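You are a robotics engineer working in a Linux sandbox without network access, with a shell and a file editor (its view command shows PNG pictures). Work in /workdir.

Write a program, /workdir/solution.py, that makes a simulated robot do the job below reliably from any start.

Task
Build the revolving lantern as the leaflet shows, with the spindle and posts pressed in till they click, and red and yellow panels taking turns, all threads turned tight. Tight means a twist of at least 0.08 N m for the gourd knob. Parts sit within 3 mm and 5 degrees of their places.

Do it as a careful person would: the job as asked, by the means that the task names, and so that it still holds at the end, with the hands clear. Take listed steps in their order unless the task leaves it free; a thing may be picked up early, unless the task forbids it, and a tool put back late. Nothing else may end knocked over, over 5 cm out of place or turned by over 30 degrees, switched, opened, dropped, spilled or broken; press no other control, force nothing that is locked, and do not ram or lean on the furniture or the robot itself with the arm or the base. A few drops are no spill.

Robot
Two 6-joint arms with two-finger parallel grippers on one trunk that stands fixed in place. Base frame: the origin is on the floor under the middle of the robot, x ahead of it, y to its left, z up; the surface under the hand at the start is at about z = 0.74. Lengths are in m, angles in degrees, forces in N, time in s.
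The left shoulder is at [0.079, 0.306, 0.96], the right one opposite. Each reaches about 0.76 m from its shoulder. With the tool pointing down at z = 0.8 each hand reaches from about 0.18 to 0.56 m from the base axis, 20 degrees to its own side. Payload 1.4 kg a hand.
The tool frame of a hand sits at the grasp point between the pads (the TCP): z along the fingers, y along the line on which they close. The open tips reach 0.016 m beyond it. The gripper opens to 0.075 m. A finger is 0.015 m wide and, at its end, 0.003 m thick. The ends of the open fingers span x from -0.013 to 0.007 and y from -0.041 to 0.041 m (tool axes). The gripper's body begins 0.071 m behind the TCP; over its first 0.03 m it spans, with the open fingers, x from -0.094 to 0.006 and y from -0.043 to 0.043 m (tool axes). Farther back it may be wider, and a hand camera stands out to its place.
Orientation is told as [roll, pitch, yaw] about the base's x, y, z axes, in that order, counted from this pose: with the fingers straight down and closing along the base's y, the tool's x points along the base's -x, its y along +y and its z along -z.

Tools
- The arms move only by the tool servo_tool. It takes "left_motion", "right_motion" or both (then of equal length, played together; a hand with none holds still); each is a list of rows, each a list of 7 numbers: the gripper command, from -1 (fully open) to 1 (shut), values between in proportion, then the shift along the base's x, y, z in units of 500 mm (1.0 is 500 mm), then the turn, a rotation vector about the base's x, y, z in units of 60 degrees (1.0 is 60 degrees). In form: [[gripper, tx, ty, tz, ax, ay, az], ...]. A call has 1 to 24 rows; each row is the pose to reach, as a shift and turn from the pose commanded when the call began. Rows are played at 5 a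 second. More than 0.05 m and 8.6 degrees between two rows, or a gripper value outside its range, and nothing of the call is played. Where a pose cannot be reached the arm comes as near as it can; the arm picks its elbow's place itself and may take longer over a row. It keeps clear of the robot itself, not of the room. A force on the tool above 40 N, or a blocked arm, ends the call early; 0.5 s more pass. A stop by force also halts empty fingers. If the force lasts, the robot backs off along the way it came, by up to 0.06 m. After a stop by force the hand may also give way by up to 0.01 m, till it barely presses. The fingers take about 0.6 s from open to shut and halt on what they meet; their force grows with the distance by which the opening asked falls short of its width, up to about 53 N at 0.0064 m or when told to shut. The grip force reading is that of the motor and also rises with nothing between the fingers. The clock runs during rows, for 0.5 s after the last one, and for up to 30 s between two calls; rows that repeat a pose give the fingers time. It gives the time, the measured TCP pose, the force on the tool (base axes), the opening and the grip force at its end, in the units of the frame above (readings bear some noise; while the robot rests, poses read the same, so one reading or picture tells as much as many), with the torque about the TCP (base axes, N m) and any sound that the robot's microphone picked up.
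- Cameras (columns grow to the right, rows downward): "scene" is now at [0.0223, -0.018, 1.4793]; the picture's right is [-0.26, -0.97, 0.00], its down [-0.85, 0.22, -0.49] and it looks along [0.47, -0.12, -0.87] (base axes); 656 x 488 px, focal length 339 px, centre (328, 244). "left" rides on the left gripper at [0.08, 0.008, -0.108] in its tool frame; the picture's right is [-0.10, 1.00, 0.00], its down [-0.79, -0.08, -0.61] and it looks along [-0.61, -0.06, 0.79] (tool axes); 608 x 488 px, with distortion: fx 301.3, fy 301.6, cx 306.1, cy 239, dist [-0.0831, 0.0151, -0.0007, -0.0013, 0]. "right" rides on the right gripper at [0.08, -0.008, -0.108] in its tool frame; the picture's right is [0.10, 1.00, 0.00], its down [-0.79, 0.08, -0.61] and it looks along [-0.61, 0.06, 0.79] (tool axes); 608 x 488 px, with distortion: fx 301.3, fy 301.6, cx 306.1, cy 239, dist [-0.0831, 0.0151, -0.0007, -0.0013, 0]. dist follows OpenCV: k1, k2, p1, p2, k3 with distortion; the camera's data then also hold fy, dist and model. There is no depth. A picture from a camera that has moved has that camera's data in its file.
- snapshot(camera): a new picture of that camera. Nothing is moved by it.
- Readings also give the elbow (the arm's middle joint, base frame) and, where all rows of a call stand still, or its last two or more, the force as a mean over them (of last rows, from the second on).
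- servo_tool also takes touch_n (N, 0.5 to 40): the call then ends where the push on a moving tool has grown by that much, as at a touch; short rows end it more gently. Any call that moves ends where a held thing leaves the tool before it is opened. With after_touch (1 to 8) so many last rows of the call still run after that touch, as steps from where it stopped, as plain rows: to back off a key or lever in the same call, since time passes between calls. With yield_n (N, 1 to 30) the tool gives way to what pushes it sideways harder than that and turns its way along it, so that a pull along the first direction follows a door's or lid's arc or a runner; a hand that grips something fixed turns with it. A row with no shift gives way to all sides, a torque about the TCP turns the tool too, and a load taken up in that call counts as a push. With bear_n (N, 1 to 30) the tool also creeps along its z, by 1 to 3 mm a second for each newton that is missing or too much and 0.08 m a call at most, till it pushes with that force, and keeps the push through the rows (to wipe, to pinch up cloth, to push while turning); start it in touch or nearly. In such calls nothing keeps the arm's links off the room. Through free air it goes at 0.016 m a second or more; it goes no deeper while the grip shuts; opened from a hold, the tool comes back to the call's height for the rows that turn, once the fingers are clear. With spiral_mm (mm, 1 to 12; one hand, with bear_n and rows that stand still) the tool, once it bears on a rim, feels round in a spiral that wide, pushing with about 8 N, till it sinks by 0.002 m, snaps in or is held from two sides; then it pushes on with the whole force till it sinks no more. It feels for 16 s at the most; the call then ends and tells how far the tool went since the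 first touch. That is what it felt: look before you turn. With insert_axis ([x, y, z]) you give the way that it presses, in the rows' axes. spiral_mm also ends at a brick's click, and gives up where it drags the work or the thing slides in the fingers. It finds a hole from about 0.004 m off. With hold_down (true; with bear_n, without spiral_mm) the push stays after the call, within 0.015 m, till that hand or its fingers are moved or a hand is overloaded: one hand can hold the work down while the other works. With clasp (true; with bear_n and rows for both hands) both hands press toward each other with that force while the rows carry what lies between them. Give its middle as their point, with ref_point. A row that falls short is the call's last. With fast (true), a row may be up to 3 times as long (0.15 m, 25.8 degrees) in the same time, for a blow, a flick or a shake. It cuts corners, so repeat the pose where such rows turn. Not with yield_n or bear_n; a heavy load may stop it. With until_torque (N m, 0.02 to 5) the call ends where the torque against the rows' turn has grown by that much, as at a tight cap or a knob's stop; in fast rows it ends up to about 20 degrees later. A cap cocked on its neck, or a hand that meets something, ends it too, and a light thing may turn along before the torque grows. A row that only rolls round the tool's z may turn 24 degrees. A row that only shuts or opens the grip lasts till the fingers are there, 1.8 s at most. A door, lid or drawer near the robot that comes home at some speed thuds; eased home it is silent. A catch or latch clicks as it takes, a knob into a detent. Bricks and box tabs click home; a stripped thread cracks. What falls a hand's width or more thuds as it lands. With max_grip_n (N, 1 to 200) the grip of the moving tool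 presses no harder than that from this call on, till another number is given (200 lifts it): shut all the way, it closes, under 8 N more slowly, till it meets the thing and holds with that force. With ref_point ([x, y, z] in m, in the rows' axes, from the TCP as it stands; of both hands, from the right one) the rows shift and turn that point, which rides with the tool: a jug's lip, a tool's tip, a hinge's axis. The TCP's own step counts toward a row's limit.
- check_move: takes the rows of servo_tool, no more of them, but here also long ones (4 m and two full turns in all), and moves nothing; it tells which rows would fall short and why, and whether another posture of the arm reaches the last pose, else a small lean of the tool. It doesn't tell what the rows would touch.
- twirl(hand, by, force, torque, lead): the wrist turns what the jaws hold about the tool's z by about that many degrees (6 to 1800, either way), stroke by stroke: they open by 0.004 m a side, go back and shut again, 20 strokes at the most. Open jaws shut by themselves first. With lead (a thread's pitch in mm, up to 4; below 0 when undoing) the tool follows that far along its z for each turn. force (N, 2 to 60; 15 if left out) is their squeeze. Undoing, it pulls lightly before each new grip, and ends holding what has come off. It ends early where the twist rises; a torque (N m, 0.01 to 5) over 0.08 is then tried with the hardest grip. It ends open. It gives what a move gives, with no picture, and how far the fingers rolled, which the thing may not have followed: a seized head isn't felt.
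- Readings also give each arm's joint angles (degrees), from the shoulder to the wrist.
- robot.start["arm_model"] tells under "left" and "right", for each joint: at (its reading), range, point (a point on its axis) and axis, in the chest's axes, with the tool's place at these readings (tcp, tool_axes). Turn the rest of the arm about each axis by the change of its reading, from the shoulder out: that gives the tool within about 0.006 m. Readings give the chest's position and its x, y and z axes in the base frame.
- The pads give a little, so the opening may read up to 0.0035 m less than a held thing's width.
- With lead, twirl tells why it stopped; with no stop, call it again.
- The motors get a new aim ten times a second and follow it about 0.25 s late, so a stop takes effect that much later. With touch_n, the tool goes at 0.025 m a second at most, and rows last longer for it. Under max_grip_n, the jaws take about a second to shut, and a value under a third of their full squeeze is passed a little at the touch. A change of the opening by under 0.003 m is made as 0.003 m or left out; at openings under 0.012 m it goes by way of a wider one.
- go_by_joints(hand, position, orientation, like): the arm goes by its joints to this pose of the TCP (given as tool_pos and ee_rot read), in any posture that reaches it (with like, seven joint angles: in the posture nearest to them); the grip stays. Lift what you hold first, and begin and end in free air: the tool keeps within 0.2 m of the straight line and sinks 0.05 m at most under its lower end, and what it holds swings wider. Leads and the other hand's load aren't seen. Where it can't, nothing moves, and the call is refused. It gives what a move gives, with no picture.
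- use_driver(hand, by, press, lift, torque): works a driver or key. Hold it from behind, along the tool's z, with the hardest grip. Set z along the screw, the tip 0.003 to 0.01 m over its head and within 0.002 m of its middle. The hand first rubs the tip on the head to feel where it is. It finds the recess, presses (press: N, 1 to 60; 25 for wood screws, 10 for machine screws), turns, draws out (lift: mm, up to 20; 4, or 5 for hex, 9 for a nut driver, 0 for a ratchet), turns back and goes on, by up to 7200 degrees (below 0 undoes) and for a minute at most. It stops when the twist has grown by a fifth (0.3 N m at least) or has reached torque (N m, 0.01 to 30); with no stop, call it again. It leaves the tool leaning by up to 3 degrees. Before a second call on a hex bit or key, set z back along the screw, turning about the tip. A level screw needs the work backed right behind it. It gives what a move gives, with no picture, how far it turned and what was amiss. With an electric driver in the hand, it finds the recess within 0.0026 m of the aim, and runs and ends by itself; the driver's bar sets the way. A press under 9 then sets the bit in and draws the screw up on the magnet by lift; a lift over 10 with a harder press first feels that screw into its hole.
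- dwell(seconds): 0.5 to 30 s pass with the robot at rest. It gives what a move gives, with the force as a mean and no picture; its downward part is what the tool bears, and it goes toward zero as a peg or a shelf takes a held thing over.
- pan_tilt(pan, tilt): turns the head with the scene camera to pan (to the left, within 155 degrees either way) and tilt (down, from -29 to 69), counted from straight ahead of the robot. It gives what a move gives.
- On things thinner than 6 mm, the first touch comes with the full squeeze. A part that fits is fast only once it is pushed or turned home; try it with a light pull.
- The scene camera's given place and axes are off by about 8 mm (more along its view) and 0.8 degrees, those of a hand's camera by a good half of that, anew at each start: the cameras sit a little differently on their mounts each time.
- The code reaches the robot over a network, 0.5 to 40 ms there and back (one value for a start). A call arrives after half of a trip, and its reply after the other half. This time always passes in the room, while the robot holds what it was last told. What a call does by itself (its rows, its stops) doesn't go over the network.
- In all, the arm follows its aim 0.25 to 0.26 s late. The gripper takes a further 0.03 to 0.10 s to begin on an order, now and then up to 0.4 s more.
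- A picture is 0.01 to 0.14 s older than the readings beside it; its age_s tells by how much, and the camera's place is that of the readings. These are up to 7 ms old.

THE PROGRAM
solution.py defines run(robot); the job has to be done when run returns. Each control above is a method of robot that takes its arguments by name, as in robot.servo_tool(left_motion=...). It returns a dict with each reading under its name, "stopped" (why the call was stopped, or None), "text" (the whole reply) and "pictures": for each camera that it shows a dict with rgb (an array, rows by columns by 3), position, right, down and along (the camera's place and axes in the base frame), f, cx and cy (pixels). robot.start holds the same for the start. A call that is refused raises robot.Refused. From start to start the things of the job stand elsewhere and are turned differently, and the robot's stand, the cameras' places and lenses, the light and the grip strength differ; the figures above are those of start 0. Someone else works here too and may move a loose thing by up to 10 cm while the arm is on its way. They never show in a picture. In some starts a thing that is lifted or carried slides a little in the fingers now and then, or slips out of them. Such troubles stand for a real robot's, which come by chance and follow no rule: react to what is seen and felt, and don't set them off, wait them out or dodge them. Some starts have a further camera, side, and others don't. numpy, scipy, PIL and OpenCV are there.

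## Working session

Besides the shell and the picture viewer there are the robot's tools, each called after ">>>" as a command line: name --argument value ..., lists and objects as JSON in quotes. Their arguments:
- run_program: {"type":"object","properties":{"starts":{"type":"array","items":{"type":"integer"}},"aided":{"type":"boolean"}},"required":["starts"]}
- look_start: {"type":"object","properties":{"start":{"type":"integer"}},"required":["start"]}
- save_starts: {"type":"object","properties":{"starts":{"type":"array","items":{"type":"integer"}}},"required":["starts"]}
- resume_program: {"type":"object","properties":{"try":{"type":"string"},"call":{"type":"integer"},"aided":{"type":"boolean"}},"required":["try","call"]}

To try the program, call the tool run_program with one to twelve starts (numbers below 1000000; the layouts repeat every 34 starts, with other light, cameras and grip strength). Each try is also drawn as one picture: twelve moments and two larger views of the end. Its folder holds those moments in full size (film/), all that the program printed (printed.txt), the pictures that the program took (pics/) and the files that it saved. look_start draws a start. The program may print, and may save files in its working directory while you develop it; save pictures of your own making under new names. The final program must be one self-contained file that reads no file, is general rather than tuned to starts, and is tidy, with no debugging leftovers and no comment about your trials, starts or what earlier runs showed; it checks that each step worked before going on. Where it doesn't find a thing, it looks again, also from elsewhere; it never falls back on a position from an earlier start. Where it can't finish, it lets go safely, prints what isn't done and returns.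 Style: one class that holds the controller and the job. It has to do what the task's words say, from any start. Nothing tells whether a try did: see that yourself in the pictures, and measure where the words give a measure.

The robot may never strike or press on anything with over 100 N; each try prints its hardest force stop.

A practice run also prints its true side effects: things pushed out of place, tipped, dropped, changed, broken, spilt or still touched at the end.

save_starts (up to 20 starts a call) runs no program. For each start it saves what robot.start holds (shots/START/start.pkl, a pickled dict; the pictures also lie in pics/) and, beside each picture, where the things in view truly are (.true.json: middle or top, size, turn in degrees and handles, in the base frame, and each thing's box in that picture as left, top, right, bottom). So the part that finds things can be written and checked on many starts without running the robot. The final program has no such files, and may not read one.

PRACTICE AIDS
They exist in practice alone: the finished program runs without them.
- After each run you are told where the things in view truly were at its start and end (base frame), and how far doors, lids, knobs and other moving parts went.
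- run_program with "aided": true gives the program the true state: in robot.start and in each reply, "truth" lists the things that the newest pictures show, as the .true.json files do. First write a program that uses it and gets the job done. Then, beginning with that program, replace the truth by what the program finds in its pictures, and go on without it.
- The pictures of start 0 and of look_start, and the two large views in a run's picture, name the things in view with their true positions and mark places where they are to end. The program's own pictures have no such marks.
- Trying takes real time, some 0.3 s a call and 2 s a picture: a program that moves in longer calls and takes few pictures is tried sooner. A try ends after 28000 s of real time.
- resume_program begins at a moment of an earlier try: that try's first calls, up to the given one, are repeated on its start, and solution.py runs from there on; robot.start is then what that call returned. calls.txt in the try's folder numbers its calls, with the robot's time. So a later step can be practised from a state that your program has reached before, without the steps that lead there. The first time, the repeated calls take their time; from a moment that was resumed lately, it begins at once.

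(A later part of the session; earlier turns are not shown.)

```bash
cd /workdir; cat src/c_vision.py
```

```text
# ---------------------------------------------------------------- solids and frames

COLOURS = {name: np.array(tone) for name, tone in {
    "table": (-0.13, -0.10, 5.0), "maroon": (0.33, 0.05, 4.35), "gold": (0.20, 0.68, 4.8),
    "wood": (0.16, 0.36, 4.8), "rack": (0.24, 0.26, 4.4), "red": (0.80, 0.15, 4.4),
    "yellow": (0.18, 0.65, 4.7), "steel": (0.05, 0.06, 4.8), "paper": (0.05, 0.05, 5.3),
    "drum": (0.04, 0.16, 4.9), "finger": (0.03, 0.03, 4.0),
}.items()}
TONE_WEIGHT = np.array([1.0, 1.0, 0.3])


def polygon(radius, sides=20, start=0.0):
    angles = start * DEG + np.arange(sides) * 2 * np.pi / sides
    return radius * np.c_[np.cos(angles), np.sin(angles)]


def rectangle(x0, x1, y0, y1):
    return np.array([[x0, y0], [x1, y0], [x1, y1], [x0, y1]], float)


def solid(colour, lower, z0, z1, upper=None, place=None, traced=True):
    """A convex solid between two outlines (mm, anticlockwise). Untraced ones only hide others."""
    upper = lower if upper is None else upper
    n = len(lower)
    corners = np.r_[np.c_[lower, np.full(n, z0)], np.c_[upper, np.full(n, z1)]] * MM
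    corners = corners if place is None else carry(place, corners)
    i, j = np.arange(n), (np.arange(n) + 1) % n
    normals = np.cross(corners[j + n] - corners[i], corners[i + n] - corners[j])
    axis = np.cross(corners[1] - corners[0], corners[2] - corners[1])
    normals = np.r_[normals, [-axis, axis]]
    normals /= np.linalg.norm(normals, axis=1, keepdims=True)
    return Record(
        colour=colour, corners=corners, normals=normals, traced=traced,
        offsets=(normals @ corners.T).max(1),
        edges=np.r_[np.c_[i, j], np.c_[i + n, j + n], np.c_[j, j + n]],
        faces=np.r_[np.c_[i, i * 0 + n], np.c_[i, i * 0 + n + 1], np.c_[i, j]])


def lathe(colour, profile, sides=20, place=None, traced=True):
    """Solids of a turned shape; the profile lists (height, radius) in mm."""
    return [solid(colour, polygon(r0, sides), z0, z1, polygon(r1, sides), place, traced)
            for (z0, r0), (z1, r1) in zip(profile, profile[1:]) if z1 > z0]


def frame(pose, parent=None, solids=(), doubt=None):
    """A frame that may carry solids. Its doubt, a covariance in its own axes, lets a fit move it."""
    return Record(pose=pose, parent=parent, solids=list(solids), doubt=doubt,
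                  seen=0.0, count=0, total=0)


def lineage(item):
    return [] if item is None else [item] + lineage(item.parent)


def rides_on(item, other):
    return any(link is other for link in lineage(item))


def placed(item):
    return np.eye(4) if item is None else placed(item.parent) @ item.pose


def hang(item, parent):
    """Gives the frame another parent and leaves it where it is."""
    item.pose, item.parent = inverse(placed(parent)) @ placed(item), parent


# ---------------------------------------------------------------- pictures

def camera_pose(picture):
    pose = shift(*picture["position"])
    axes = np.c_[picture["right"], picture["down"], picture["along"]]
    pose[:3, :3] = Rotation.from_matrix(axes).as_matrix()
    return pose


def make_view(picture, eye, bodies=()):
    """An undistorted picture with its tones (two of colour, one of brightness), seen from eye."""
    rgb = np.asarray(picture["rgb"], np.float32)
    focal, centre = picture["f"], np.array([picture["cx"], picture["cy"]])
    if picture.get("dist") is not None:
        lens = np.array([[focal, 0, centre[0]], [0, picture.get("fy", focal), centre[1]], [0, 0, 1]])
        flat = np.array([[focal, 0, centre[0] + 24], [0, focal, centre[1] + 16], [0, 0, 1]])
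        size = (rgb.shape[1] + 48, rgb.shape[0] + 32)
        maps = cv2.initUndistortRectifyMap(lens, np.asarray(picture["dist"], float), None, flat,
                                           size, cv2.CV_32FC1)
        valid = ((maps[0] > 1) & (maps[0] < rgb.shape[1] - 2)
                 & (maps[1] > 1) & (maps[1] < rgb.shape[0] - 2))
        rgb = cv2.remap(rgb, *maps, cv2.INTER_CUBIC, borderMode=cv2.BORDER_REPLICATE).clip(0, 255)
        centre = centre + (24, 16)
    else:
        valid = np.ones(rgb.shape[:2], bool)
    rgb = cv2.GaussianBlur(rgb, (0, 0), 0.6)
    log = np.log(rgb + 10)
    tones = np.dstack([log[..., 0] - log[..., 1], log[..., 1] - log[..., 2], log.mean(2)])
    coarse = cv2.resize(tones, None, fx=0.125, fy=0.125, interpolation=cv2.INTER_AREA).reshape(-1, 3)
    blueness = -coarse @ (1, 2, 0)
    on_table_top = blueness > max(np.percentile(blueness, 96) - 0.16, 0.1)
    if on_table_top.mean() > 0.03:
        tones += (COLOURS["table"] - np.median(coarse[on_table_top], axis=0)).astype(np.float32)
    return Record(rgb=rgb, tones=tones, valid=valid.astype(np.float32), focal=focal,
                  centre=centre - 0.5, eye=eye, bodies=list(bodies))


def project(view, points):
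    """Pixels of points that are given in the camera's axes."""
    return view.centre + view.focal * points[..., :2] / np.maximum(points[..., 2:], 1e-3)


def pixels_of(view, points):
    return project(view, carry(inverse(placed(view.eye)), points))


def rays_of(view, pixels):
    return np.c_[(pixels - view.centre) / view.focal, np.ones(len(pixels))]


def on_level(view, pixels, height):
    """The points at a height that are seen at these pixels."""
    eye = placed(view.eye)
    rays = rays_of(view, pixels) @ eye[:3, :3].T
    return eye[:3, 3] + rays * (height - eye[2, 3]) / np.minimum(rays[:, 2:], -1e-3)


def sample(image, pixels):
    flat = np.asarray(pixels, np.float32).reshape(-1, 2)
    rows = len(flat) // 1024 + 1
    table = np.zeros((rows * 1024, 2), np.float32)
    table[:len(flat)] = flat
    values = cv2.remap(image, table.reshape(rows, 1024, 2), None, cv2.INTER_LINEAR, borderValue=0)
    return values.reshape(rows * 1024, -1)[:len(flat)].reshape(pixels.shape[:-1] + image.shape[2:])


def cast(view, pixels, bodies):
    """Depth, expected tones and the solid's id at these pixels; the table lies behind it all."""
    rays = rays_of(view, pixels)
    depth, owner = np.full(len(pixels), 9.0), np.zeros(len(pixels), int)
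    tones = np.tile(COLOURS["table"], (len(pixels), 1))
    to_eye = inverse(placed(view.eye))
    across, down = pixels.T.copy()
    for body in bodies:
        pose = placed(body)
        relative = to_eye @ pose
        origin = inverse(relative)[:3, 3]
        for part in body.solids:
            outline = project(view, carry(relative, part.corners))
            low, high = outline.min(0), outline.max(0)
            near = np.flatnonzero((across >= low[0]) & (across <= high[0])
                                  & (down >= low[1]) & (down <= high[1]))
            if not len(near):
                continue
            slope = rays[near] @ (relative[:3, :3] @ part.normals.T)
            crossing = (part.offsets - part.normals @ origin) / np.where(slope == 0, 1e-12, slope)
            entries = np.where(slope < 0, crossing, -9)
            entry, face = entries.max(1), entries.argmax(1)
            hit = (entry < np.where(slope >= 0, crossing, 9).min(1)) & (entry > 0.01)
            hit &= entry < depth[near]
            depth[near[hit]], owner[near[hit]] = entry[hit], id(part)
            tones[near[hit]] = COLOURS[part.colour]
            if part.colour != "finger":
                tones[near[hit], 2] += 0.45 * (part.normals[face[hit]] @ pose[2, :3] - 1)
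    return depth, tones, owner


def outline(view, body, spacing):
    """Points on those of the body's edges that face the camera, whether hidden or not."""
    relative = inverse(placed(view.eye)) @ placed(body)
    origin = inverse(relative)[:3, 3]
    lines, owners = [np.zeros((0, 2, 3))], []
    for part in body.solids:
        if part.traced:
            facing = (part.normals @ origin > part.offsets)[part.faces]
            sharp = (part.normals[part.faces].prod(1).sum(1) < 0.7) & facing.all(1)
            lines.append(part.corners[part.edges[sharp | (facing[:, 0] != facing[:, 1])]])
            owners += [id(part)] * len(lines[-1])
    lines = np.concatenate(lines)
    seen = carry(relative, lines)
    keep = (seen[..., 2] > 0.03).all(1)
    lines, owners, ends = lines[keep], np.array(owners, int)[keep], project(view, seen[keep])
    lengths = np.linalg.norm(ends[:, 1] - ends[:, 0], axis=1).clip(1e-6, 900)
    bounds = np.r_[0, np.cumsum(lengths)]
    marks = np.arange(spacing / 2, bounds[-1], spacing)
    line = np.searchsorted(bounds, marks) - 1
    along = ((marks - bounds[line]) / lengths[line])[:, None]
    points = lines[line, 0] * (1 - along) + lines[line, 1] * along
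    normals = (ends[line, 1] - ends[line, 0]) @ np.array([[0, 1], [-1, 0]])
    normals /= np.linalg.norm(normals, axis=1, keepdims=True)
    seen = carry(relative, points)
    pixels = project(view, seen)
    keep = sample(view.valid, pixels) > 0.99
    return points[keep], pixels[keep], normals[keep], seen[keep, 2], owners[line][keep]


def trace(view, bodies, spacing=4.0):
    """Points on the bodies' visible edges, with the change of tone expected across each."""
    outlines = [outline(view, body, spacing) for body in bodies]
    index = np.repeat(np.arange(len(bodies)), [len(entry[0]) for entry in outlines])
    points, pixels, normals, distance, owner = map(np.concatenate, zip(*outlines))
    depth, tones, hit = cast(view, np.r_[pixels - 1.2 * normals, pixels + 1.2 * normals], view.bodies)
    depth, tones, own = depth.reshape(2, -1), tones.reshape(2, -1, 3), hit.reshape(2, -1) == owner
    change = (tones[1] - tones[0]) * TONE_WEIGHT
    slack = 1.5 * MM + 4 * distance / view.focal
    keep = (depth > distance - np.where(own, 4, 1) * slack).all(0)
    keep &= (depth.min(0) < distance + 2 * slack) & (np.linalg.norm(change, axis=1) > 0.09)
    return Record(bodies=bodies, index=index[keep], points=points[keep], pixels=pixels[keep],
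                  normals=normals[keep], change=change[keep])


def evidence(view, normals, expected, pixels):
    """How well (0 to 1) the picture shows each edge point's change of tone at its pixels."""
    step = 1.5 * normals[:, None]
    change = (sample(view.tones, pixels + step) - sample(view.tones, pixels - step)) * TONE_WEIGHT
    size = np.linalg.norm(expected, axis=1)[:, None]
    along = np.einsum("nkc,nc->nk", change, expected) / size
    agreement = along / (np.sqrt(np.einsum("nkc,nkc->nk", change, change)) + 0.02)
    inside = sample(view.valid, pixels + step) * sample(view.valid, pixels - step) > 0.99
    return np.clip(along / (0.6 * size), 0, 1) * np.clip(1.25 * agreement, 0, 1) * inside


def match(view, edges, reach):
    """For each edge point, the pixel of the picture's edge along its normal, and a weight."""
    offsets = np.arange(-reach - 1, reach + 1.01, 0.5)
    pixels = edges.pixels[:, None] + offsets[:, None] * edges.normals[:, None]
    profile = sample(view.rgb, pixels)
    slope = np.linalg.norm(profile[:, 2:] - profile[:, :-2], axis=2)
    before, middle, after = slope[:, :-2], slope[:, 1:-1], slope[:, 2:]
    offsets = offsets[2:-2]
    support = evidence(view, edges.normals, edges.change, pixels[:, 2:-2])
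    score = support * (middle >= before) * (middle > after) * np.sqrt(middle / (middle + 15))
    best = (score * np.exp(-0.5 * (offsets / reach) ** 2)).argmax(1)
    pick = np.arange(len(best)), best
    curve = np.minimum(before[pick] - 2 * middle[pick] + after[pick], -1e-6)
    fine = np.clip(0.25 * (before[pick] - after[pick]) / curve, -0.25, 0.25)
    goals = edges.pixels + (offsets[best] + fine)[:, None] * edges.normals
    return goals, np.where(score[pick] > 0.15, support[pick], 0)


def edge_rows(view, edges, free):
    """The edge points' present pixels, and how they move along their normals with each frame."""
    eye = placed(view.eye)
    poses = np.array([placed(body) for body in edges.bodies])[edges.index]
    points = np.einsum("nij,nj->ni", poses[:, :3, :3], edges.points) + poses[:, :3, 3]
    seen = carry(inverse(eye), points)
    depth = np.maximum(seen[:, 2:], 1e-3)
    pull = np.c_[edges.normals, -(edges.normals * seen[:, :2]).sum(1, keepdims=True) / depth]
    pull = (pull * view.focal / depth) @ eye[:3, :3].T
    rows = np.zeros((len(points), 6 * len(free)))
    for k, item in enumerate(free):
        signs = np.array([int(rides_on(body, item)) - rides_on(view.eye, item)
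                          for body in edges.bodies])[edges.index, None]
        pose = placed(item)
        rows[:, 6 * k:6 * k + 3] = signs * pull @ pose[:3, :3]
        rows[:, 6 * k + 3:6 * k + 6] = signs * np.cross(points - pose[:3, 3], pull) @ pose[:3, :3]
    return project(view, seen), rows


def adjust(found, free, priors, scale):
    """Moves the free frames so that the edge points meet their matches, ignoring strays."""
    stiffness = block_diag(*[inverse(item.doubt) for item in free])
    for _ in range(4):
        normal = stiffness.copy()
        pull = -stiffness @ np.concatenate([to_twist(inverse(prior) @ item.pose)
                                            for prior, item in zip(priors, free)])
        for view, edges, goals, weights in found:
            pixels, rows = edge_rows(view, edges, free)
            miss = ((goals - pixels) * edges.normals).sum(1)
            weights = weights / (1 + (miss / scale) ** 2) ** 2 / max(scale, 1.5) ** 2
            normal += rows.T @ (rows * weights[:, None])
            pull += rows.T @ (weights * miss)
        step = np.linalg.solve(normal, pull)
        for k, item in enumerate(free):
            item.pose = item.pose @ from_twist(step[6 * k:6 * k + 6])
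    return inverse(normal)


def patches(edges, size=8, most=48):
    """Sets of neighbouring edge points, shared out so that small bodies have their say."""
    generator = np.random.default_rng(0)
    labels = np.unique(np.c_[edges.index, edges.pixels // 48], axis=0, return_inverse=True)[1].ravel()
    groups = [np.flatnonzero(labels == label) for label in np.unique(labels)]
    groups = np.array([group[np.linspace(0, len(group) - 1, size).astype(int)]
                       for group in groups if len(group) >= 5], int).reshape(-1, size)
    owners = edges.index[groups[:, 0]]
    ranks = generator.random(len(groups)) * np.sqrt(np.bincount(owners)[owners])
    return groups[np.argsort(ranks)[:most]]


def rough_fit(view, bodies, free):
    """Searches all that the frames' doubts allow for the poses that best explain the picture."""
    edges = trace(view, bodies)
    groups = patches(edges)
    if not len(groups):
        return
    root = np.linalg.cholesky(block_diag(*[item.doubt for item in free]))
    moves = np.stack([edge_rows(view, Record(**{**vars(edges), "normals": edges.normals * 0 + axis}),
                                free)[1][groups].mean(1) @ root for axis in np.eye(2)], 1)
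    modes = np.linalg.svd(moves.reshape(-1, len(root)), full_matrices=False)[2][:10]
    moves = moves @ modes.T
    half = int(np.clip(1.5 * np.percentile(np.linalg.norm(moves, axis=2), 85), 4, 32))
    steps, members = 2.0 * np.arange(-half, half + 1), groups.ravel()
    maps = evidence(view, edges.normals[members], edges.change[members],
                    edges.pixels[members, None] + np.column_stack(grid(steps, steps)))
    maps = maps.reshape(*groups.shape, len(steps), len(steps)).mean(1) ** 2
    maps = sum(share * maximum_filter(maps, (1, width, width))
               for share, width in ((0.35, 1), (0.35, 3), (0.2, 5), (0.1, 11)))
    maps = np.pad(maps, ((0, 0), (1, 1), (1, 1)))

    def merit(guesses):
        cells = np.rint(moves @ guesses.T / 2).clip(-half - 1, half + 1).astype(int) + half + 1
        support = maps[np.arange(len(groups))[:, None], cells[:, 0], cells[:, 1]]
        return support.mean(0) - 0.004 * (guesses ** 2).sum(1)

    generator = np.random.default_rng(0)
    guesses = generator.normal(size=(5000, len(modes))) * generator.uniform(0.3, 1.4, (5000, 1))
    guesses = guesses[np.argsort(-merit(guesses))[:250]]
    merits = merit(guesses)
    for k in range(70):
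        trials = guesses + generator.uniform(0, 0.6, (250, 1)) * (
            generator.permutation(guesses) - generator.permutation(guesses))
        scores = merit(trials)
        better = scores > merits
        guesses[better], merits[better] = trials[better], scores[better]
        if k % 10 == 9:
            kept = np.tile(np.argsort(-merits)[:125], 2)
            guesses, merits = guesses[kept], merits[kept]
    for item, twist in zip(free, (root @ modes.T @ guesses[merits.argmax()]).reshape(-1, 6)):
        item.pose = item.pose @ from_twist(twist)


def fit(sights, free, priors=None, search=False, reaches=(5, 4, 2.5, 2)):
    """Fits the free frames to sights, pairs of a view and the bodies to be matched in it.

    With search, a rough fit comes first. A body's `seen` becomes the share of its edge points
    that were found, and `count` their number. Returns the covariance of the free frames.
    """
    priors = priors or [item.pose.copy() for item in free]
    if search:
        rough_fit(*sights[0], free)
    for reach in reaches:
        traces = [(view, trace(view, bodies)) for view, bodies in sights]
        found = [(view, edges, *match(view, edges, reach)) for view, edges in traces]
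        covariance = adjust(found, free, priors, reach / 2)
    tally = {id(body): np.zeros(2) for _, bodies in sights for body in bodies}
    for view, edges, goals, weights in found:
        miss = ((goals - edge_rows(view, edges, [])[0]) * edges.normals).sum(1)
        good = (abs(miss) < 1.2) & (weights > 0.3)
        for k, body in enumerate(edges.bodies):
            tally[id(body)] += good[edges.index == k].sum(), (edges.index == k).sum()
            body.count, body.total = tally[id(body)]
            body.seen = body.count / max(body.total, 1)
    return covariance


def covered(view, bodies):
    """A mask of the pixels that these bodies cover, with a small margin."""
    mask = np.zeros(view.valid.shape, np.uint8)
    for body in bodies:
        relative = inverse(placed(view.eye)) @ placed(body)
        for part in body.solids:
            corners = carry(relative, part.corners)
            if corners[:, 2].min() > 0.01:
                hull = cv2.convexHull(np.round(project(view, corners)).astype(np.int32))
                cv2.fillConvexPoly(mask, hull, 1)
    return np.maximum(cv2.dilate(mask, np.ones((5, 5))), 1 - view.valid).astype(np.float32)


def in_sight(view, points):
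    """Whether points on the table are in the picture, with none of the known bodies near them."""
    return sample(1 - covered(view, view.bodies), pixels_of(view, points)) > 0.99


def likeness(tones, expected):
    difference = (tones - expected) * TONE_WEIGHT
    return np.exp(-(difference ** 2).sum(-1) / (2 * (0.1 + 0.2 * abs(expected[..., :2]).max(-1)) ** 2))


def swatches(view, bodies, count=90):
    """Points on the bodies with their expected tones, and points of the table close around."""
    corners = pixels_of(view, np.concatenate([carry(placed(body), part.corners)
                                              for body in bodies for part in body.solids]))
    low, high = corners.min(0), corners.max(0)
    low, high = low - 0.12 * (high - low) - 2, high + 0.12 * (high - low) + 2
    pixels = np.column_stack(grid(*np.linspace(low, high, 44).T))
    depth, tones, _ = cast(view, pixels, bodies)
    inside = (depth < 9).reshape(44, 44).astype(np.uint8)
    beside = cv2.dilate(inside, np.ones((7, 7))) > cv2.dilate(inside, np.ones((3, 3)))
    chosen = [np.random.default_rng(0).permutation(np.flatnonzero(mask))[:count]
              for mask in (inside, beside)]
    points = carry(placed(view.eye), rays_of(view, pixels[chosen[0]]) * depth[chosen[0], None])
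    return points, tones[chosen[0]], on_level(view, pixels[chosen[1]], TABLE)


def colour_scores(view, bodies, offsets, hidden):
    """How well (0 to 1) the picture shows the bodies' colours when they are shifted by offsets."""
    points, tones, beside = swatches(view, bodies)
    scores = np.ones(len(offsets))
    for spots, expected, unknown in ((points, tones, 0.15), (beside, COLOURS["table"], 0.6)):
        pixels = pixels_of(view, spots + offsets[:, None])
        blind = np.maximum(sample(hidden, pixels), 1 - sample(view.valid, pixels))
        value = (likeness(sample(view.tones, pixels), expected) * (1 - blind) + unknown * blind).mean(1)
        scores *= value if spots is points else 0.4 + 0.6 * value
    return scores


def locate(view, bodies, region, rests, step=0.004):
    """Where in a region (x0, x1, y0, y1) of the table the bodies' colours are best seen.

    Gives a score (0 to 1) and a pose for each resting pose of the first body, which carries
    the others, the best first. What view.bodies cover is left out.
    """
    root = bodies[0]
    hidden = covered(view, [body for body in view.bodies if not rides_on(body, root)])
    colours = {part.colour for body in bodies for part in body.solids}
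    alike = np.max([likeness(view.tones, COLOURS[colour]) for colour in colours], 0) * (1 - hidden)
    x, y = grid(np.arange(*region[:2], step), np.arange(*region[2:], step))
    middle = np.array([x.mean(), y.mean(), TABLE])
    offsets = np.c_[x, y, np.full(len(x), TABLE)] - middle
    root.pose = shift(*middle) @ rests[len(rests) // 2]
    spots = swatches(view, bodies, 16)[0]
    rough = sample(alike.astype(np.float32), pixels_of(view, spots + offsets[:, None])).sum(1)
    offsets = offsets[np.argsort(-rough)[:2500]]
    found = []
    for rest in rests:
        root.pose = shift(*middle) @ rest
        scores = colour_scores(view, bodies, offsets, hidden)
        found.append((scores.max(), shift(*offsets[scores.argmax()]) @ root.pose))
    return sorted(found, key=lambda entry: -entry[0])


def redness(view, panel):
    """How many more red than yellow pixels the view shows on a panel's paper."""
    x, z = grid(np.linspace(-0.03, 0.03, 30), np.linspace(0.01, 0.114, 50))
    pixels = np.unique(pixels_of(view, carry(placed(panel), np.c_[x, 0 * x, z])).round(), axis=0)
    pixels = pixels[(cast(view, pixels, view.bodies)[2] == id(panel.solids[1]))
                    & (sample(view.valid, pixels) > 0.99)]
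    tones = sample(view.tones, pixels)
    return (likeness(tones, COLOURS["red"]) - likeness(tones, COLOURS["yellow"])).sum()


def retoned(view, tones):
    return Record(**{**vars(view), "tones": tones.astype(np.float32)})


def red_as_yellow(view):
    """The view as it would be if all red paper were yellow."""
    red = likeness(view.tones, COLOURS["red"]) > likeness(view.tones, COLOURS["rack"])
    return retoned(view, np.where(red[..., None], COLOURS["yellow"], view.tones))


def fingers_only(view):
    """The view as it would be with nothing but the table behind the fingers."""
    share = np.sqrt(likeness(view.tones, COLOURS["finger"]))[..., None]
    return retoned(view, share * COLOURS["finger"] + (1 - share) * COLOURS["table"])
```

```bash
cd /workdir; cat src/d_parts.py src/e_arm.py
```

```text
# ---------------------------------------------------------------- the parts, in mm

CORNERS = np.arange(0, 360, 60)
SOCKET_RADIUS = 90 * MM
APOTHEM = 77.9
CANDLE_RADIUS = 20.5


def base_solids():
    solids = [solid("maroon", polygon(115, 6), 1, 17.7)]
    for angle in CORNERS:
        solids.append(solid("gold", polygon(13.8, 6, 30), 17.7, 31.7,
                            place=turn(z=angle) @ shift(SOCKET_RADIUS)))
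        solids.append(solid("maroon", rectangle(APOTHEM - 5.6, APOTHEM + 5.7, -35, 35), 17.7, 30.6,
                            place=turn(z=angle + 30)))
    return solids + lathe("gold", [(17.7, 10.9), (31.5, 10.9), (33, 9.4)])


def spindle_solids():
    return (lathe("wood", [(0, 4.5), (2, 5.9), (90, 5.9), (93, 2.9)], 12)
            + lathe("steel", [(93, 2.15), (122, 2.15), (125, 0.6)], 8))


def ring_solids():
    solids = lathe("steel", [(0, 28), (14, 28)], 32)
    for angle in (0, 120, 240):
        solids += lathe("red", [(14, 5), (31.3, 5)], 10, turn(z=angle) @ shift(CANDLE_RADIUS * MM))
    return solids


def rotor_solids():
    return lathe("drum", [(0, 52), (49.3, 52)], 48) + lathe("wood", [(49.3, 8.2), (77, 8.2)], 14)


def post_solids():
    solids = lathe("wood", [(0, 5), (2, 6.6), (12.4, 6.6), (141.2, 6)], 6)
    for angle in (0, 60, 120):
        fin = rectangle(-9.7, 9.7, -1.4, 1.4)
        solids.append(solid("wood", fin, 12.4, 138.2, place=turn(z=angle)))
        solids.append(solid("wood", fin, 138.2, 141.2, fin * (1, 0.15), turn(z=angle)))
    return solids + lathe("wood", [(141.2, 3.8), (149, 3.8), (156, 1)], 10)


def panel_solids():
    return [solid("wood", rectangle(-39, 39, 0, 124), -1.5, 1.5, place=turn(x=90)),
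            solid("yellow", rectangle(-31.2, 31.2, 7.8, 116.2), -1.55, 1.55, place=turn(x=90))]


def crown_solids():
    solids = lathe("maroon", [(0, 14.6), (31.5, 14.6), (33, 13.1)]) + lathe("steel", [(33, 3), (43, 3)], 8)
    for angle in CORNERS:
        solids += lathe("gold", [(0, 11.6), (9.2, 11.6)], 16, turn(z=angle) @ shift(SOCKET_RADIUS))
        solids.append(solid("maroon", rectangle(APOTHEM - 5.9, APOTHEM + 5.9, -36, 36), 0, 8.8,
                            place=turn(z=angle + 30)))
        solids.append(solid("maroon", rectangle(10, 82, -3.8, 3.8), 0, 8, place=turn(z=angle)))
    return solids


def knob_solids():
    return lathe("gold", [(0, 11.2), (5, 14), (20.3, 13.8), (25.2, 5.7), (31.8, 9), (38.3, 6.4),
                          (43.6, 0.8)])


def leaflet_solids():
    return [solid("paper", rectangle(0, 3, -211.6, 211.6), 0, 303, place=turn(y=30))]


def hull(half_x, half_y, z0, z1, radius=0.0, place=np.eye(4)):
    """A box with rounded upright edges that the arms keep clear of."""
    return Record(pose=place @ shift(z=(z0 + z1) / 2 * MM), radius=radius * MM,
                  half=np.array([half_x, half_y, (z1 - z0) / 2]) * MM)


KINDS = {
    "base": (base_solids, [hull(0, 0, 0, 17.7, 112), hull(0, 0, 0, 33, 11)]
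             + [hull(8, 52, 0, 31.7, 4, turn(z=angle + 30) @ shift(APOTHEM * MM)) for angle in CORNERS]),
    "spindle": (spindle_solids, [hull(0, 0, 0, 93, 6), hull(0, 0, 93, 125, 2.2)]),
    "ring": (ring_solids, [hull(0, 0, 0, 14, 28), hull(0, 0, 14, 34, 25.5)]),
    "rotor": (rotor_solids, [hull(0, 0, 0, 50, 52), hull(0, 0, 50, 77, 8.2)]),
    "post": (post_solids, [hull(0, 0, 0, 141, 10), hull(0, 0, 141, 156, 4)]),
    "panel": (panel_solids, [hull(39, 1.5, 0, 124)]),
    "crown": (crown_solids, [hull(0, 0, 0, 9, 102), hull(0, 0, 0, 43, 14.6)]
              + [hull(11, 3, 0, 28, 0, turn(z=angle) @ shift(0.11)) for angle in CORNERS]),
    "knob": (knob_solids, [hull(0, 0, 0, 22, 14), hull(0, 0, 22, 43.6, 9)]),
    "post rack": (lambda: [solid("rack", rectangle(-18.2, 18.2, -140, 140), 0, 19.1)],
                  [hull(18.2, 140, 0, 19.1), hull(9, 158, 0, 6)]),
    "panel rack": (lambda: [solid("rack", rectangle(-30, 30, -125, 125), 0, 27)],
                   [hull(30, 125, 0, 27), hull(9, 143, 0, 6)]),
    "trunk": (lambda: [solid("finger", rectangle(40, 162, -435, 435), 800, 862, traced=False)],
              [hull(160, 435, 795, 865), hull(0, 0, 865, 1500, 45)]
              + [hull(0, 0, 865, 1070, 68, shift(0.06, 0.3 * side)) for side in (1, -1)]),
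    "leaflet": (leaflet_solids, [hull(5, 214, 0, 306, 0, turn(y=30))]),
}

IN_RACK = {"spindle": doubt_of([0.4, 0.4, 0.05], [1.0, 1.0, 0.1]),
           "post": doubt_of([0.4, 0.4, 0.05], [0.6, 0.6, 3.0]),
           "panel": doubt_of([0.7, 0.7, 0.05], [1.8, 0.05, 1.0])}


def on_table(thing, place=2.5, angle=1.5):
    """The doubt of a thing that rests on the table, from mm and degrees; a small one's turn is less sure."""
    axes = block_diag(thing.pose[:3, :3], thing.pose[:3, :3])
    angle *= max(1, 0.12 / np.linalg.norm(thing.skin, axis=1).max())
    return axes.T @ doubt_of([place, place, 0.05], [0.02, 0.02, angle]) @ axes


def make_thing(kind, pose=np.eye(4), parent=None, doubt=None):
    """A frame with the solids that cameras see and the hulls that arms avoid."""
    build, hulls = KINDS[kind]
    thing = frame(pose.copy(), parent, build(), doubt)
    thing.kind, thing.hulls = kind, hulls
    ends = np.concatenate([part.corners[part.edges] for part in thing.solids])
    points = np.linspace(ends[:, 0], ends[:, 1], 14).reshape(-1, 3)
    thing.skin = points[np.unique(np.round(points / 0.012), axis=0, return_index=True)[1]]
    return thing


def make_kit():
    """All things of the job, with the spindle, posts and panels in their racks."""
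    kit = {kind: make_thing(kind) for kind in
           ("base", "crown", "rotor", "post rack", "panel rack", "leaflet", "ring", "knob", "trunk")}
    kit["spindle"] = make_thing("spindle", shift(0, -0.12, 0.004), kit["post rack"], IN_RACK["spindle"])
    for k in range(6):
        kit[f"post {k + 1}"] = make_thing("post", shift(0, 0.04 * k - 0.08, 0.006),
                                          kit["post rack"], IN_RACK["post"])
        kit[f"panel {k + 1}"] = make_thing("panel", shift(0, 0.105 - 0.042 * k, 0.008),
                                           kit["panel rack"], IN_RACK["panel"])
    for name, thing in kit.items():
        thing.name, thing.known, thing.haunts = name, name == "trunk", []
    return kit


def is_known(thing):
    """Whether a thing's place is known; one in a hand always is."""
    return getattr(lineage(thing)[-1], "known", True)


# ---------------------------------------------------------------- the arms

JOINT_LOW = np.array([-148, -88, 25, -88, 2, -118.0])
JOINT_HIGH = np.array([173, 118, 175, 88, 178, 118.0])
JOINT_STIFFNESS = np.array([80, 80, 80, 10, 10, 10.0])
FULL_OPENING = 0.075
TOOL_NOISE = doubt_of(0.6, 0.1)
IN_GRIP = doubt_of([2.0, 0.3, 2.0], [0.4, 2.0, 0.4])
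ROUND_IN_GRIP = doubt_of([2.0, 0.3, 2.0], 0.3)
SLID_IN_GRIP = doubt_of([6.0, 0.5, 6.0], [1.0, 7.0, 1.0])

# Sections of a finger, from its root to its end: z, then its span in x and in y outside the gap.
FINGER = np.array([[-62, -60, 7.3, 5.2, 22.1], [-52, -74.3, 7.3, 5.2, 22.1],
                   [-9.3, -24.2, 4.7, -0.2, 7.3], [15.5, -6.8, 5.1, 0, 2.9]])

# Balls (x, y, z, radius) that fill the gripper's body, its motor and its camera.
HAND_BALLS = np.array(
    [(x, y, -85, 16) for x in (-80, -62, -44, -26, -8) for y in (-31, -10, 10, 31)]
    + [(-44, 0, -118, 34), (-44, 0, -152, 34), (12, 0, -132, 16), (36, 0, -132, 16),
       (60, 0, -132, 16), (90, 0, -122, 31)]) * MM
HAND_HULL = hull(60, 55, -190, -35, 0, shift(-44 * MM))


def links(hand, joints):
    """The frames of the arm's foot, of its links and of its tool, as the readings have them."""
    side, angles = SIDE[hand], joints.T
    return list(accumulate([
        shift(0.06 + 0 * angles[0], 0.3 * side, 0.92),
        turn(z=-side * angles[0]) @ shift(0.02, 0, 0.04),
        turn(y=angles[1]) @ shift(0, 0, 0.264),
        turn(y=angles[2] - 90) @ shift(0.245, 0, 0.06),
        turn(y=angles[3] - 90) @ shift(0, 0, -0.074),
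        turn(x=side * (angles[4] - 90)),
        turn(z=side * angles[5]) @ shift(-0.044, 0, -0.1663) @ FINGERS_DOWN], np.matmul))


def solve(hand, poses):
    """The joint angles for tool poses; a pose that is too far leaves the elbow straight."""
    side, upper, fore = SIDE[hand], 0.264, np.hypot(0.245, 0.06)
    wrist = poses @ FINGERS_DOWN @ shift(0.044, 0, 0.1663)
    x, y, z = (wrist[..., :3, 3] - (0.06, 0.3 * side, 0.96)).T
    swing = np.arctan2(y, x)
    axes = turn(z=-swing / DEG) @ wrist
    tilt = np.arctan2(axes[..., 0, 2], axes[..., 2, 2])
    out, up = np.hypot(x, y) - 0.02 + 0.074 * np.sin(tilt), z + 0.074 * np.cos(tilt)
    bend = np.arccos(np.clip((out ** 2 + up ** 2 - upper ** 2 - fore ** 2) / (2 * upper * fore), -1, 1))
    shoulder = np.arctan2(out, up) - np.arctan2(fore * np.sin(bend), upper + fore * np.cos(bend))
    elbow = bend + np.arctan2(0.06, 0.245)
    return np.stack([-side * swing, shoulder, elbow, tilt - shoulder - elbow + np.pi,
                     np.pi / 2 - side * np.arcsin(np.clip(axes[..., 1, 2], -1, 1)),
                     side * np.arctan2(axes[..., 1, 0], axes[..., 1, 1])], -1) / DEG


def joint_margin(joints):
    return np.minimum(joints - JOINT_LOW, JOINT_HIGH - joints).min(-1)


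def outreach(joints):
    """How far (m) the wrist stands out ahead of the shoulder."""
    frames = links("left", joints)
    return (inverse(frames[1]) @ frames[4])[..., 0, 3]


def pushing(hand, joints, force):
    """The joint angles to command so that the soft arm, held back at these, presses down with a force."""
    heights = np.stack([links(hand, joints + nudge)[-1][..., 2, 3] for nudge in 0.01 * np.eye(7, 6)], -1)
    levers = (heights[..., :6] - heights[..., 6:]) / (0.01 * DEG)
    return joints - force * levers / JOINT_STIFFNESS / DEG


def error_rows(hand, joints):
    """How the tool's true pose leaves its reading with each unknown fault of the arm.

    The faults, each scaled to a standard deviation of one, are offsets of the joints, errors
    that vary round the joints, and small misplacements of the foot, the links and the tool.
    """
    frames = links(hand, joints)
    relative = inverse(frames[-1]) @ np.array(frames)
    axes = relative[..., :3, :3]
    twists = np.zeros(axes.shape[:-2] + (6, 6))
    twists[..., :3, :3] = twists[..., 3:, 3:] = axes
    twists[..., :3, 3:] = np.cross(relative[..., :3, 3:], axes, axis=-2)
    turns = np.stack([twists[k, ..., axis] for k, axis in enumerate((5, 4, 4, 4, 3, 5))], -1) * DEG
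    angles = joints[..., None, :] * DEG
    return np.concatenate(
        [turns * size for size in ((1, 1, 1, 2.7, 2.5, 3), 0.35 * np.sin(angles), 0.35 * np.cos(angles),
                                   0.12 * np.sin(2 * angles), 0.12 * np.cos(2 * angles))]
        + [twists[0] * spread(10, 0.8), twists[6] * spread(0.8, 0.15)]
        + [twist * spread(0.7, 0.12) for twist in twists[1:6]], -1)


def read_pose(reply, hand):
    pose = shift(*reply[hand + "_tool_pos"])
    pose[:3, :3] = Rotation.from_euler("xyz", reply[hand + "_ee_rot"], degrees=True).as_matrix()
    return pose @ FINGERS_DOWN


def finger_solids(opening):
    solids = [solid("finger", rectangle(-94, 8, -46, 46), -110, -60, traced=False)]
    gap = opening / 2 / MM
    for side in (1, -1):
        outlines = [rectangle(x0, x1, *sorted([side * (gap + y0), side * (gap + y1)]))
                    for _, x0, x1, y0, y1 in FINGER]
        solids += [solid("finger", outlines[k], FINGER[k, 0], FINGER[k + 1, 0], outlines[k + 1],
                         traced=k > 0) for k in range(3)]
    return solids


def hand_balls(opening):
    """Balls (x, y, z, radius) that fill the hand, in the tool's axes."""
    balls = [(-80, opening / 2 / MM + 19, -58, 12)]
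    for z in (14, 8, 1, -7, -16, -27, -40, -54):
        x0, x1, y0, y1 = (np.interp(z, FINGER[:, 0], column) for column in FINGER.T[1:])
        radius = (y1 - y0) / 2
        balls += [(x, side * (opening / 2 / MM + y0 + radius), z, radius) for side in (1, -1)
                  for x in np.linspace(x0 + radius, x1 - radius, 3 if z > -5 else 5)]
    return np.r_[np.array(balls) * MM, HAND_BALLS]


def make_arm(hand, start):
    """What is known of an arm: its readings, its true pose, its faults and its camera."""
    read = read_pose(start, hand)
    tool = frame(read.copy())
    mount = inverse(read) @ camera_pose(start["pictures"][hand])
    return Record(name=hand, tool=tool, mount=mount, grip=frame(np.eye(4), tool, doubt=IN_GRIP),
                  eye=frame(mount.copy(), tool, doubt=doubt_of([3, 3, 6], 0.45)),
                  read=read, command=read, sag=np.zeros((2, 3)), joints=solve(hand, read),
                  width=FULL_OPENING, opening=FULL_OPENING, load=None, plan=None,
                  faults=np.zeros(72), fault_doubt=np.eye(72),
                  remainder=np.zeros(6), looked_at=np.zeros(6))


def misreading(arm, joints):
    """The twist from the tool's reading to its true pose; near the last look it is known best."""
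    nearness = np.exp(-(((joints - arm.looked_at) / 30) ** 2).sum(-1, keepdims=True))
    return error_rows(arm.name, joints) @ arm.faults + nearness * arm.remainder


def true_pose(arm, joints):
    return links(arm.name, joints)[-1] @ from_twist(misreading(arm, joints))


def reading_for(arm, poses):
    """What the tool reads when it truly stands at these poses."""
    reads = poses
    for _ in range(2):
        reads = poses @ inverse(from_twist(misreading(arm, solve(arm.name, reads))))
    return reads


def joints_for(arm, poses):
    return solve(arm.name, reading_for(arm, poses))


def set_reading(arm, read):
    arm.read, arm.joints = read, solve(arm.name, read)
    rows = error_rows(arm.name, arm.joints)
    arm.tool.pose = true_pose(arm, arm.joints)
    arm.tool.doubt = rows @ arm.fault_doubt @ rows.T + TOOL_NOISE


def play_of(arm):
    """The further doubt of the tool's pose if the joints have fallen through their backlash."""
    rows = error_rows(arm.name, arm.joints)[:, :6]
    return 0.4 * rows @ rows.T


def learn_faults(arm, covariance):
    """Updates the arm's faults from the tool's pose as a fit has left it, with its covariance."""
    rows, twist = error_rows(arm.name, arm.joints), to_twist(inverse(arm.read) @ arm.tool.pose)
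    gain = arm.fault_doubt @ rows.T @ inverse(arm.tool.doubt)
    arm.faults = arm.faults + gain @ (twist - rows @ arm.faults)
    arm.fault_doubt = arm.fault_doubt - 0.9 * gain @ (arm.tool.doubt - covariance) @ gain.T
    arm.remainder, arm.looked_at = twist - rows @ arm.faults, arm.joints


# ---------------------------------------------------------------- keeping clear

def hulls_of(things):
    """The things' hulls as they stand now, each with its bounding box in the base frame."""
    hulls = []
    for thing in things:
        for part in thing.hulls:
            pose = placed(thing) @ part.pose
            extent = abs(pose[:3, :3]) @ (part.half + (part.radius, part.radius, 0))
            hulls.append(Record(pose=pose, half=part.half, radius=part.radius,
                                low=pose[:3, 3] - extent, high=pose[:3, 3] + extent))
    return hulls


def arm_balls(arm, joints, opening, load=None):
    """Balls that fill forearm, wrist and hand at these joint angles, and the skin of the load."""
    frames = links(arm.name, joints)
    balls = hand_balls(opening)
    if load is not None:
        skin = carry(arm.grip.pose @ load.pose, load.skin)
        balls = np.r_[balls, np.c_[skin, np.zeros(len(skin))]]
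    centres = [carry(frames[3], [[-0.18, 0, 0], [-0.12, 0, 0], [-0.06, 0, 0], [0, 0, 0]]),
               carry(frames[4], [[0, 0, 0], [0.05, 0, 0]]),
               carry(true_pose(arm, joints), balls[:, :3])]
    return np.concatenate(centres, -2), np.r_[np.full(6, 0.05), balls[:, 3]]


def arm_hulls(arm, joints):
    """Coarse hulls round an arm, for the other one to keep clear of."""
    frames = links(arm.name, joints)
    spots = [(frames[2], (0, 0, -0.13), 80), (frames[2], (0, 0, 0), 85), (frames[3], (-0.16, 0, 0), 80),
             (frames[3], (-0.08, 0, 0), 80), (frames[3], (0, 0, 0), 90), (frames[4], (0.025, 0, 0), 105),
             (frames[6], (-0.04, 0, -0.1), 95), (frames[6], (-0.02, 0, -0.03), 75),
             (frames[6], (0.08, 0, -0.125), 65)]
    return hulls_of(Record(parent=None, pose=shift(*carry(pose, point)), hulls=[hull(0, 0, -size, size, size)])
                    for pose, point, size in spots)


def gaps_to(hulls, centres, radii, far=0.04):
    """The distance of each ball from the nearest hull, up to far."""
    points, sizes = centres.reshape(-1, 3), np.broadcast_to(radii, centres.shape[:-1]).ravel()
    low, high = (points.T - sizes - far).copy(), (points.T + sizes + far).copy()
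    gaps = np.full(len(points), far)
    for part in hulls:
        near = np.flatnonzero(((low < part.high[:, None]) & (high > part.low[:, None])).all(0))
        if len(near):
            x, y, z = (abs((points[near] - part.pose[:3, 3]) @ part.pose[:3, :3]) - part.half).T
            flat = np.hypot(x.clip(0), y.clip(0)) + np.maximum(x, y).clip(max=0) - part.radius
            distance = np.hypot(flat.clip(0), z.clip(0)) + np.maximum(flat, z).clip(max=0)
            gaps[near] = np.minimum(gaps[near], distance - sizes[near])
    return gaps.reshape(centres.shape[:-1])


def trunk_room(hand, joints, opening):
    """How far the hand stays from the trunk going by the readings, as the robot's own guard does."""
    balls, trunk = hand_balls(opening), Record(parent=None, pose=np.eye(4), hulls=KINDS["trunk"][1][:1])
    centres = carry(links(hand, joints)[-1], balls[:, :3])
    return gaps_to(hulls_of([trunk]), centres, balls[:, 3].clip(max=0.018)).min(-1)


def clearance(arm, joints, hulls, opening, load=None):
    """How far the arm and its load stay from the hulls and the table at these joint angles."""
    centres, radii = arm_balls(arm, joints, opening, load)
    gaps = np.minimum(gaps_to(hulls, centres, radii), centres[..., 2] - radii - TABLE)
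    return np.minimum(gaps.min(-1), trunk_room(arm.name, joints, opening))


def joint_distance(start, end):
    """Roughly how far (m) the farthest part of the hand goes between two sets of joint angles."""
    return np.linalg.norm((end - start) * DEG * (0.45, 0.4, 0.4, 0.3, 0.25, 0.15), axis=-1)


def find_route(arm, goal, hulls, opening):
    """Joint angles by which the arm gets to the goal with room to spare, or None."""
    ends = np.array([arm.joints, goal])
    at_ends = clearance(arm, ends, hulls, opening, arm.load).clip(max=0.008) - 0.002

    def spare_room(joints):
        away = (joint_distance(ends, joints[:, None]) - 0.04).clip(0)
        needed = (at_ends + 0.2 * away).min(1).clip(max=0.022)
        return clearance(arm, joints, hulls, opening, arm.load) - needed

    def is_free(start, end):
        return spare_room(np.linspace(start, end, int(joint_distance(start, end) / 0.014) + 2)).min() > 0

    if is_free(*ends):
        return ends
    generator = np.random.default_rng(0)
    lifts = shift(z=np.array([0.02, 0.04, 0.07, 0.11, 0.16, 0.21]))
    extra = np.concatenate([solve(arm.name, lifts @ links(arm.name, end)[-1]) for end in ends])
    for size in (0.5, 1.0, 1.6):
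        shares = generator.uniform(-0.2, 1.2, (50, 1)).clip(0, 1)
        scatter = generator.normal((0, -16, -12, 6, 0, 0), (14, 14, 14, 18, 8, 25), (50, 6))
        extra = np.r_[extra, ends[0] + shares * (goal - ends[0]) + size * scatter]
        extra = extra[(joint_margin(extra) > 3) & (outreach(extra) > 0.09) & (spare_room(extra) > 0)]
        nodes = np.r_[ends, extra]
        crowding = 3 - clearance(arm, nodes, hulls, opening, arm.load) / 0.016
        costs = joint_distance(nodes, nodes[:, None]) * np.maximum(crowding, crowding[:, None]) + 0.02
        costs[0, 1] = costs[1, 0] = np.inf
        checked = set()
        for _ in range(300):
            total, following = dijkstra(costs, indices=1, return_predecessors=True)
            if not np.isfinite(total[0]):
                break
            route = [0]
            while route[-1] != 1:
                route.append(following[route[-1]])
            for leg in zip(route, route[1:]):
                if leg not in checked and not is_free(*nodes[list(leg)]):
                    costs[leg] = costs[leg[::-1]] = np.inf
                    break
                checked.add(leg)
            else:
                return nodes[route]
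    return None


def as_rows(arm, commands):
    """The servo's argument that takes the arm through these commanded poses, with its jaws as set."""
    steps = [step_between(arm.command, pose) for pose in commands]
    rows = [[1 - 2 * arm.opening / FULL_OPENING, *(offset / 0.5), *(rotation / 60)] for offset, rotation in steps]
    return {arm.name + "_motion": np.array(rows).tolist()}


def in_steps(poses, pace=1.0):
    """Thins out a dense row of poses to steps that the servo takes, easing into the last one."""
    lengths = np.linalg.norm(np.diff(poses[:, :3, 3], axis=0), axis=1)
    angles = Rotation.from_matrix(poses[1:, :3, :3] @ np.swapaxes(poses[:-1, :3, :3], 1, 2)).magnitude()
    effort = np.r_[0, np.cumsum(np.maximum(lengths / 0.046, angles / DEG / 8) + 1e-9)] / pace
    marks = np.interp(np.linspace(0, effort[-1], int(effort[-1]) + 2)[1:], effort, np.arange(len(poses)))
    before = np.minimum(marks.astype(int), len(poses) - 2)
    return [blend(poses[k], poses[k + 1], mark - k) for k, mark in zip(before, marks)]
```

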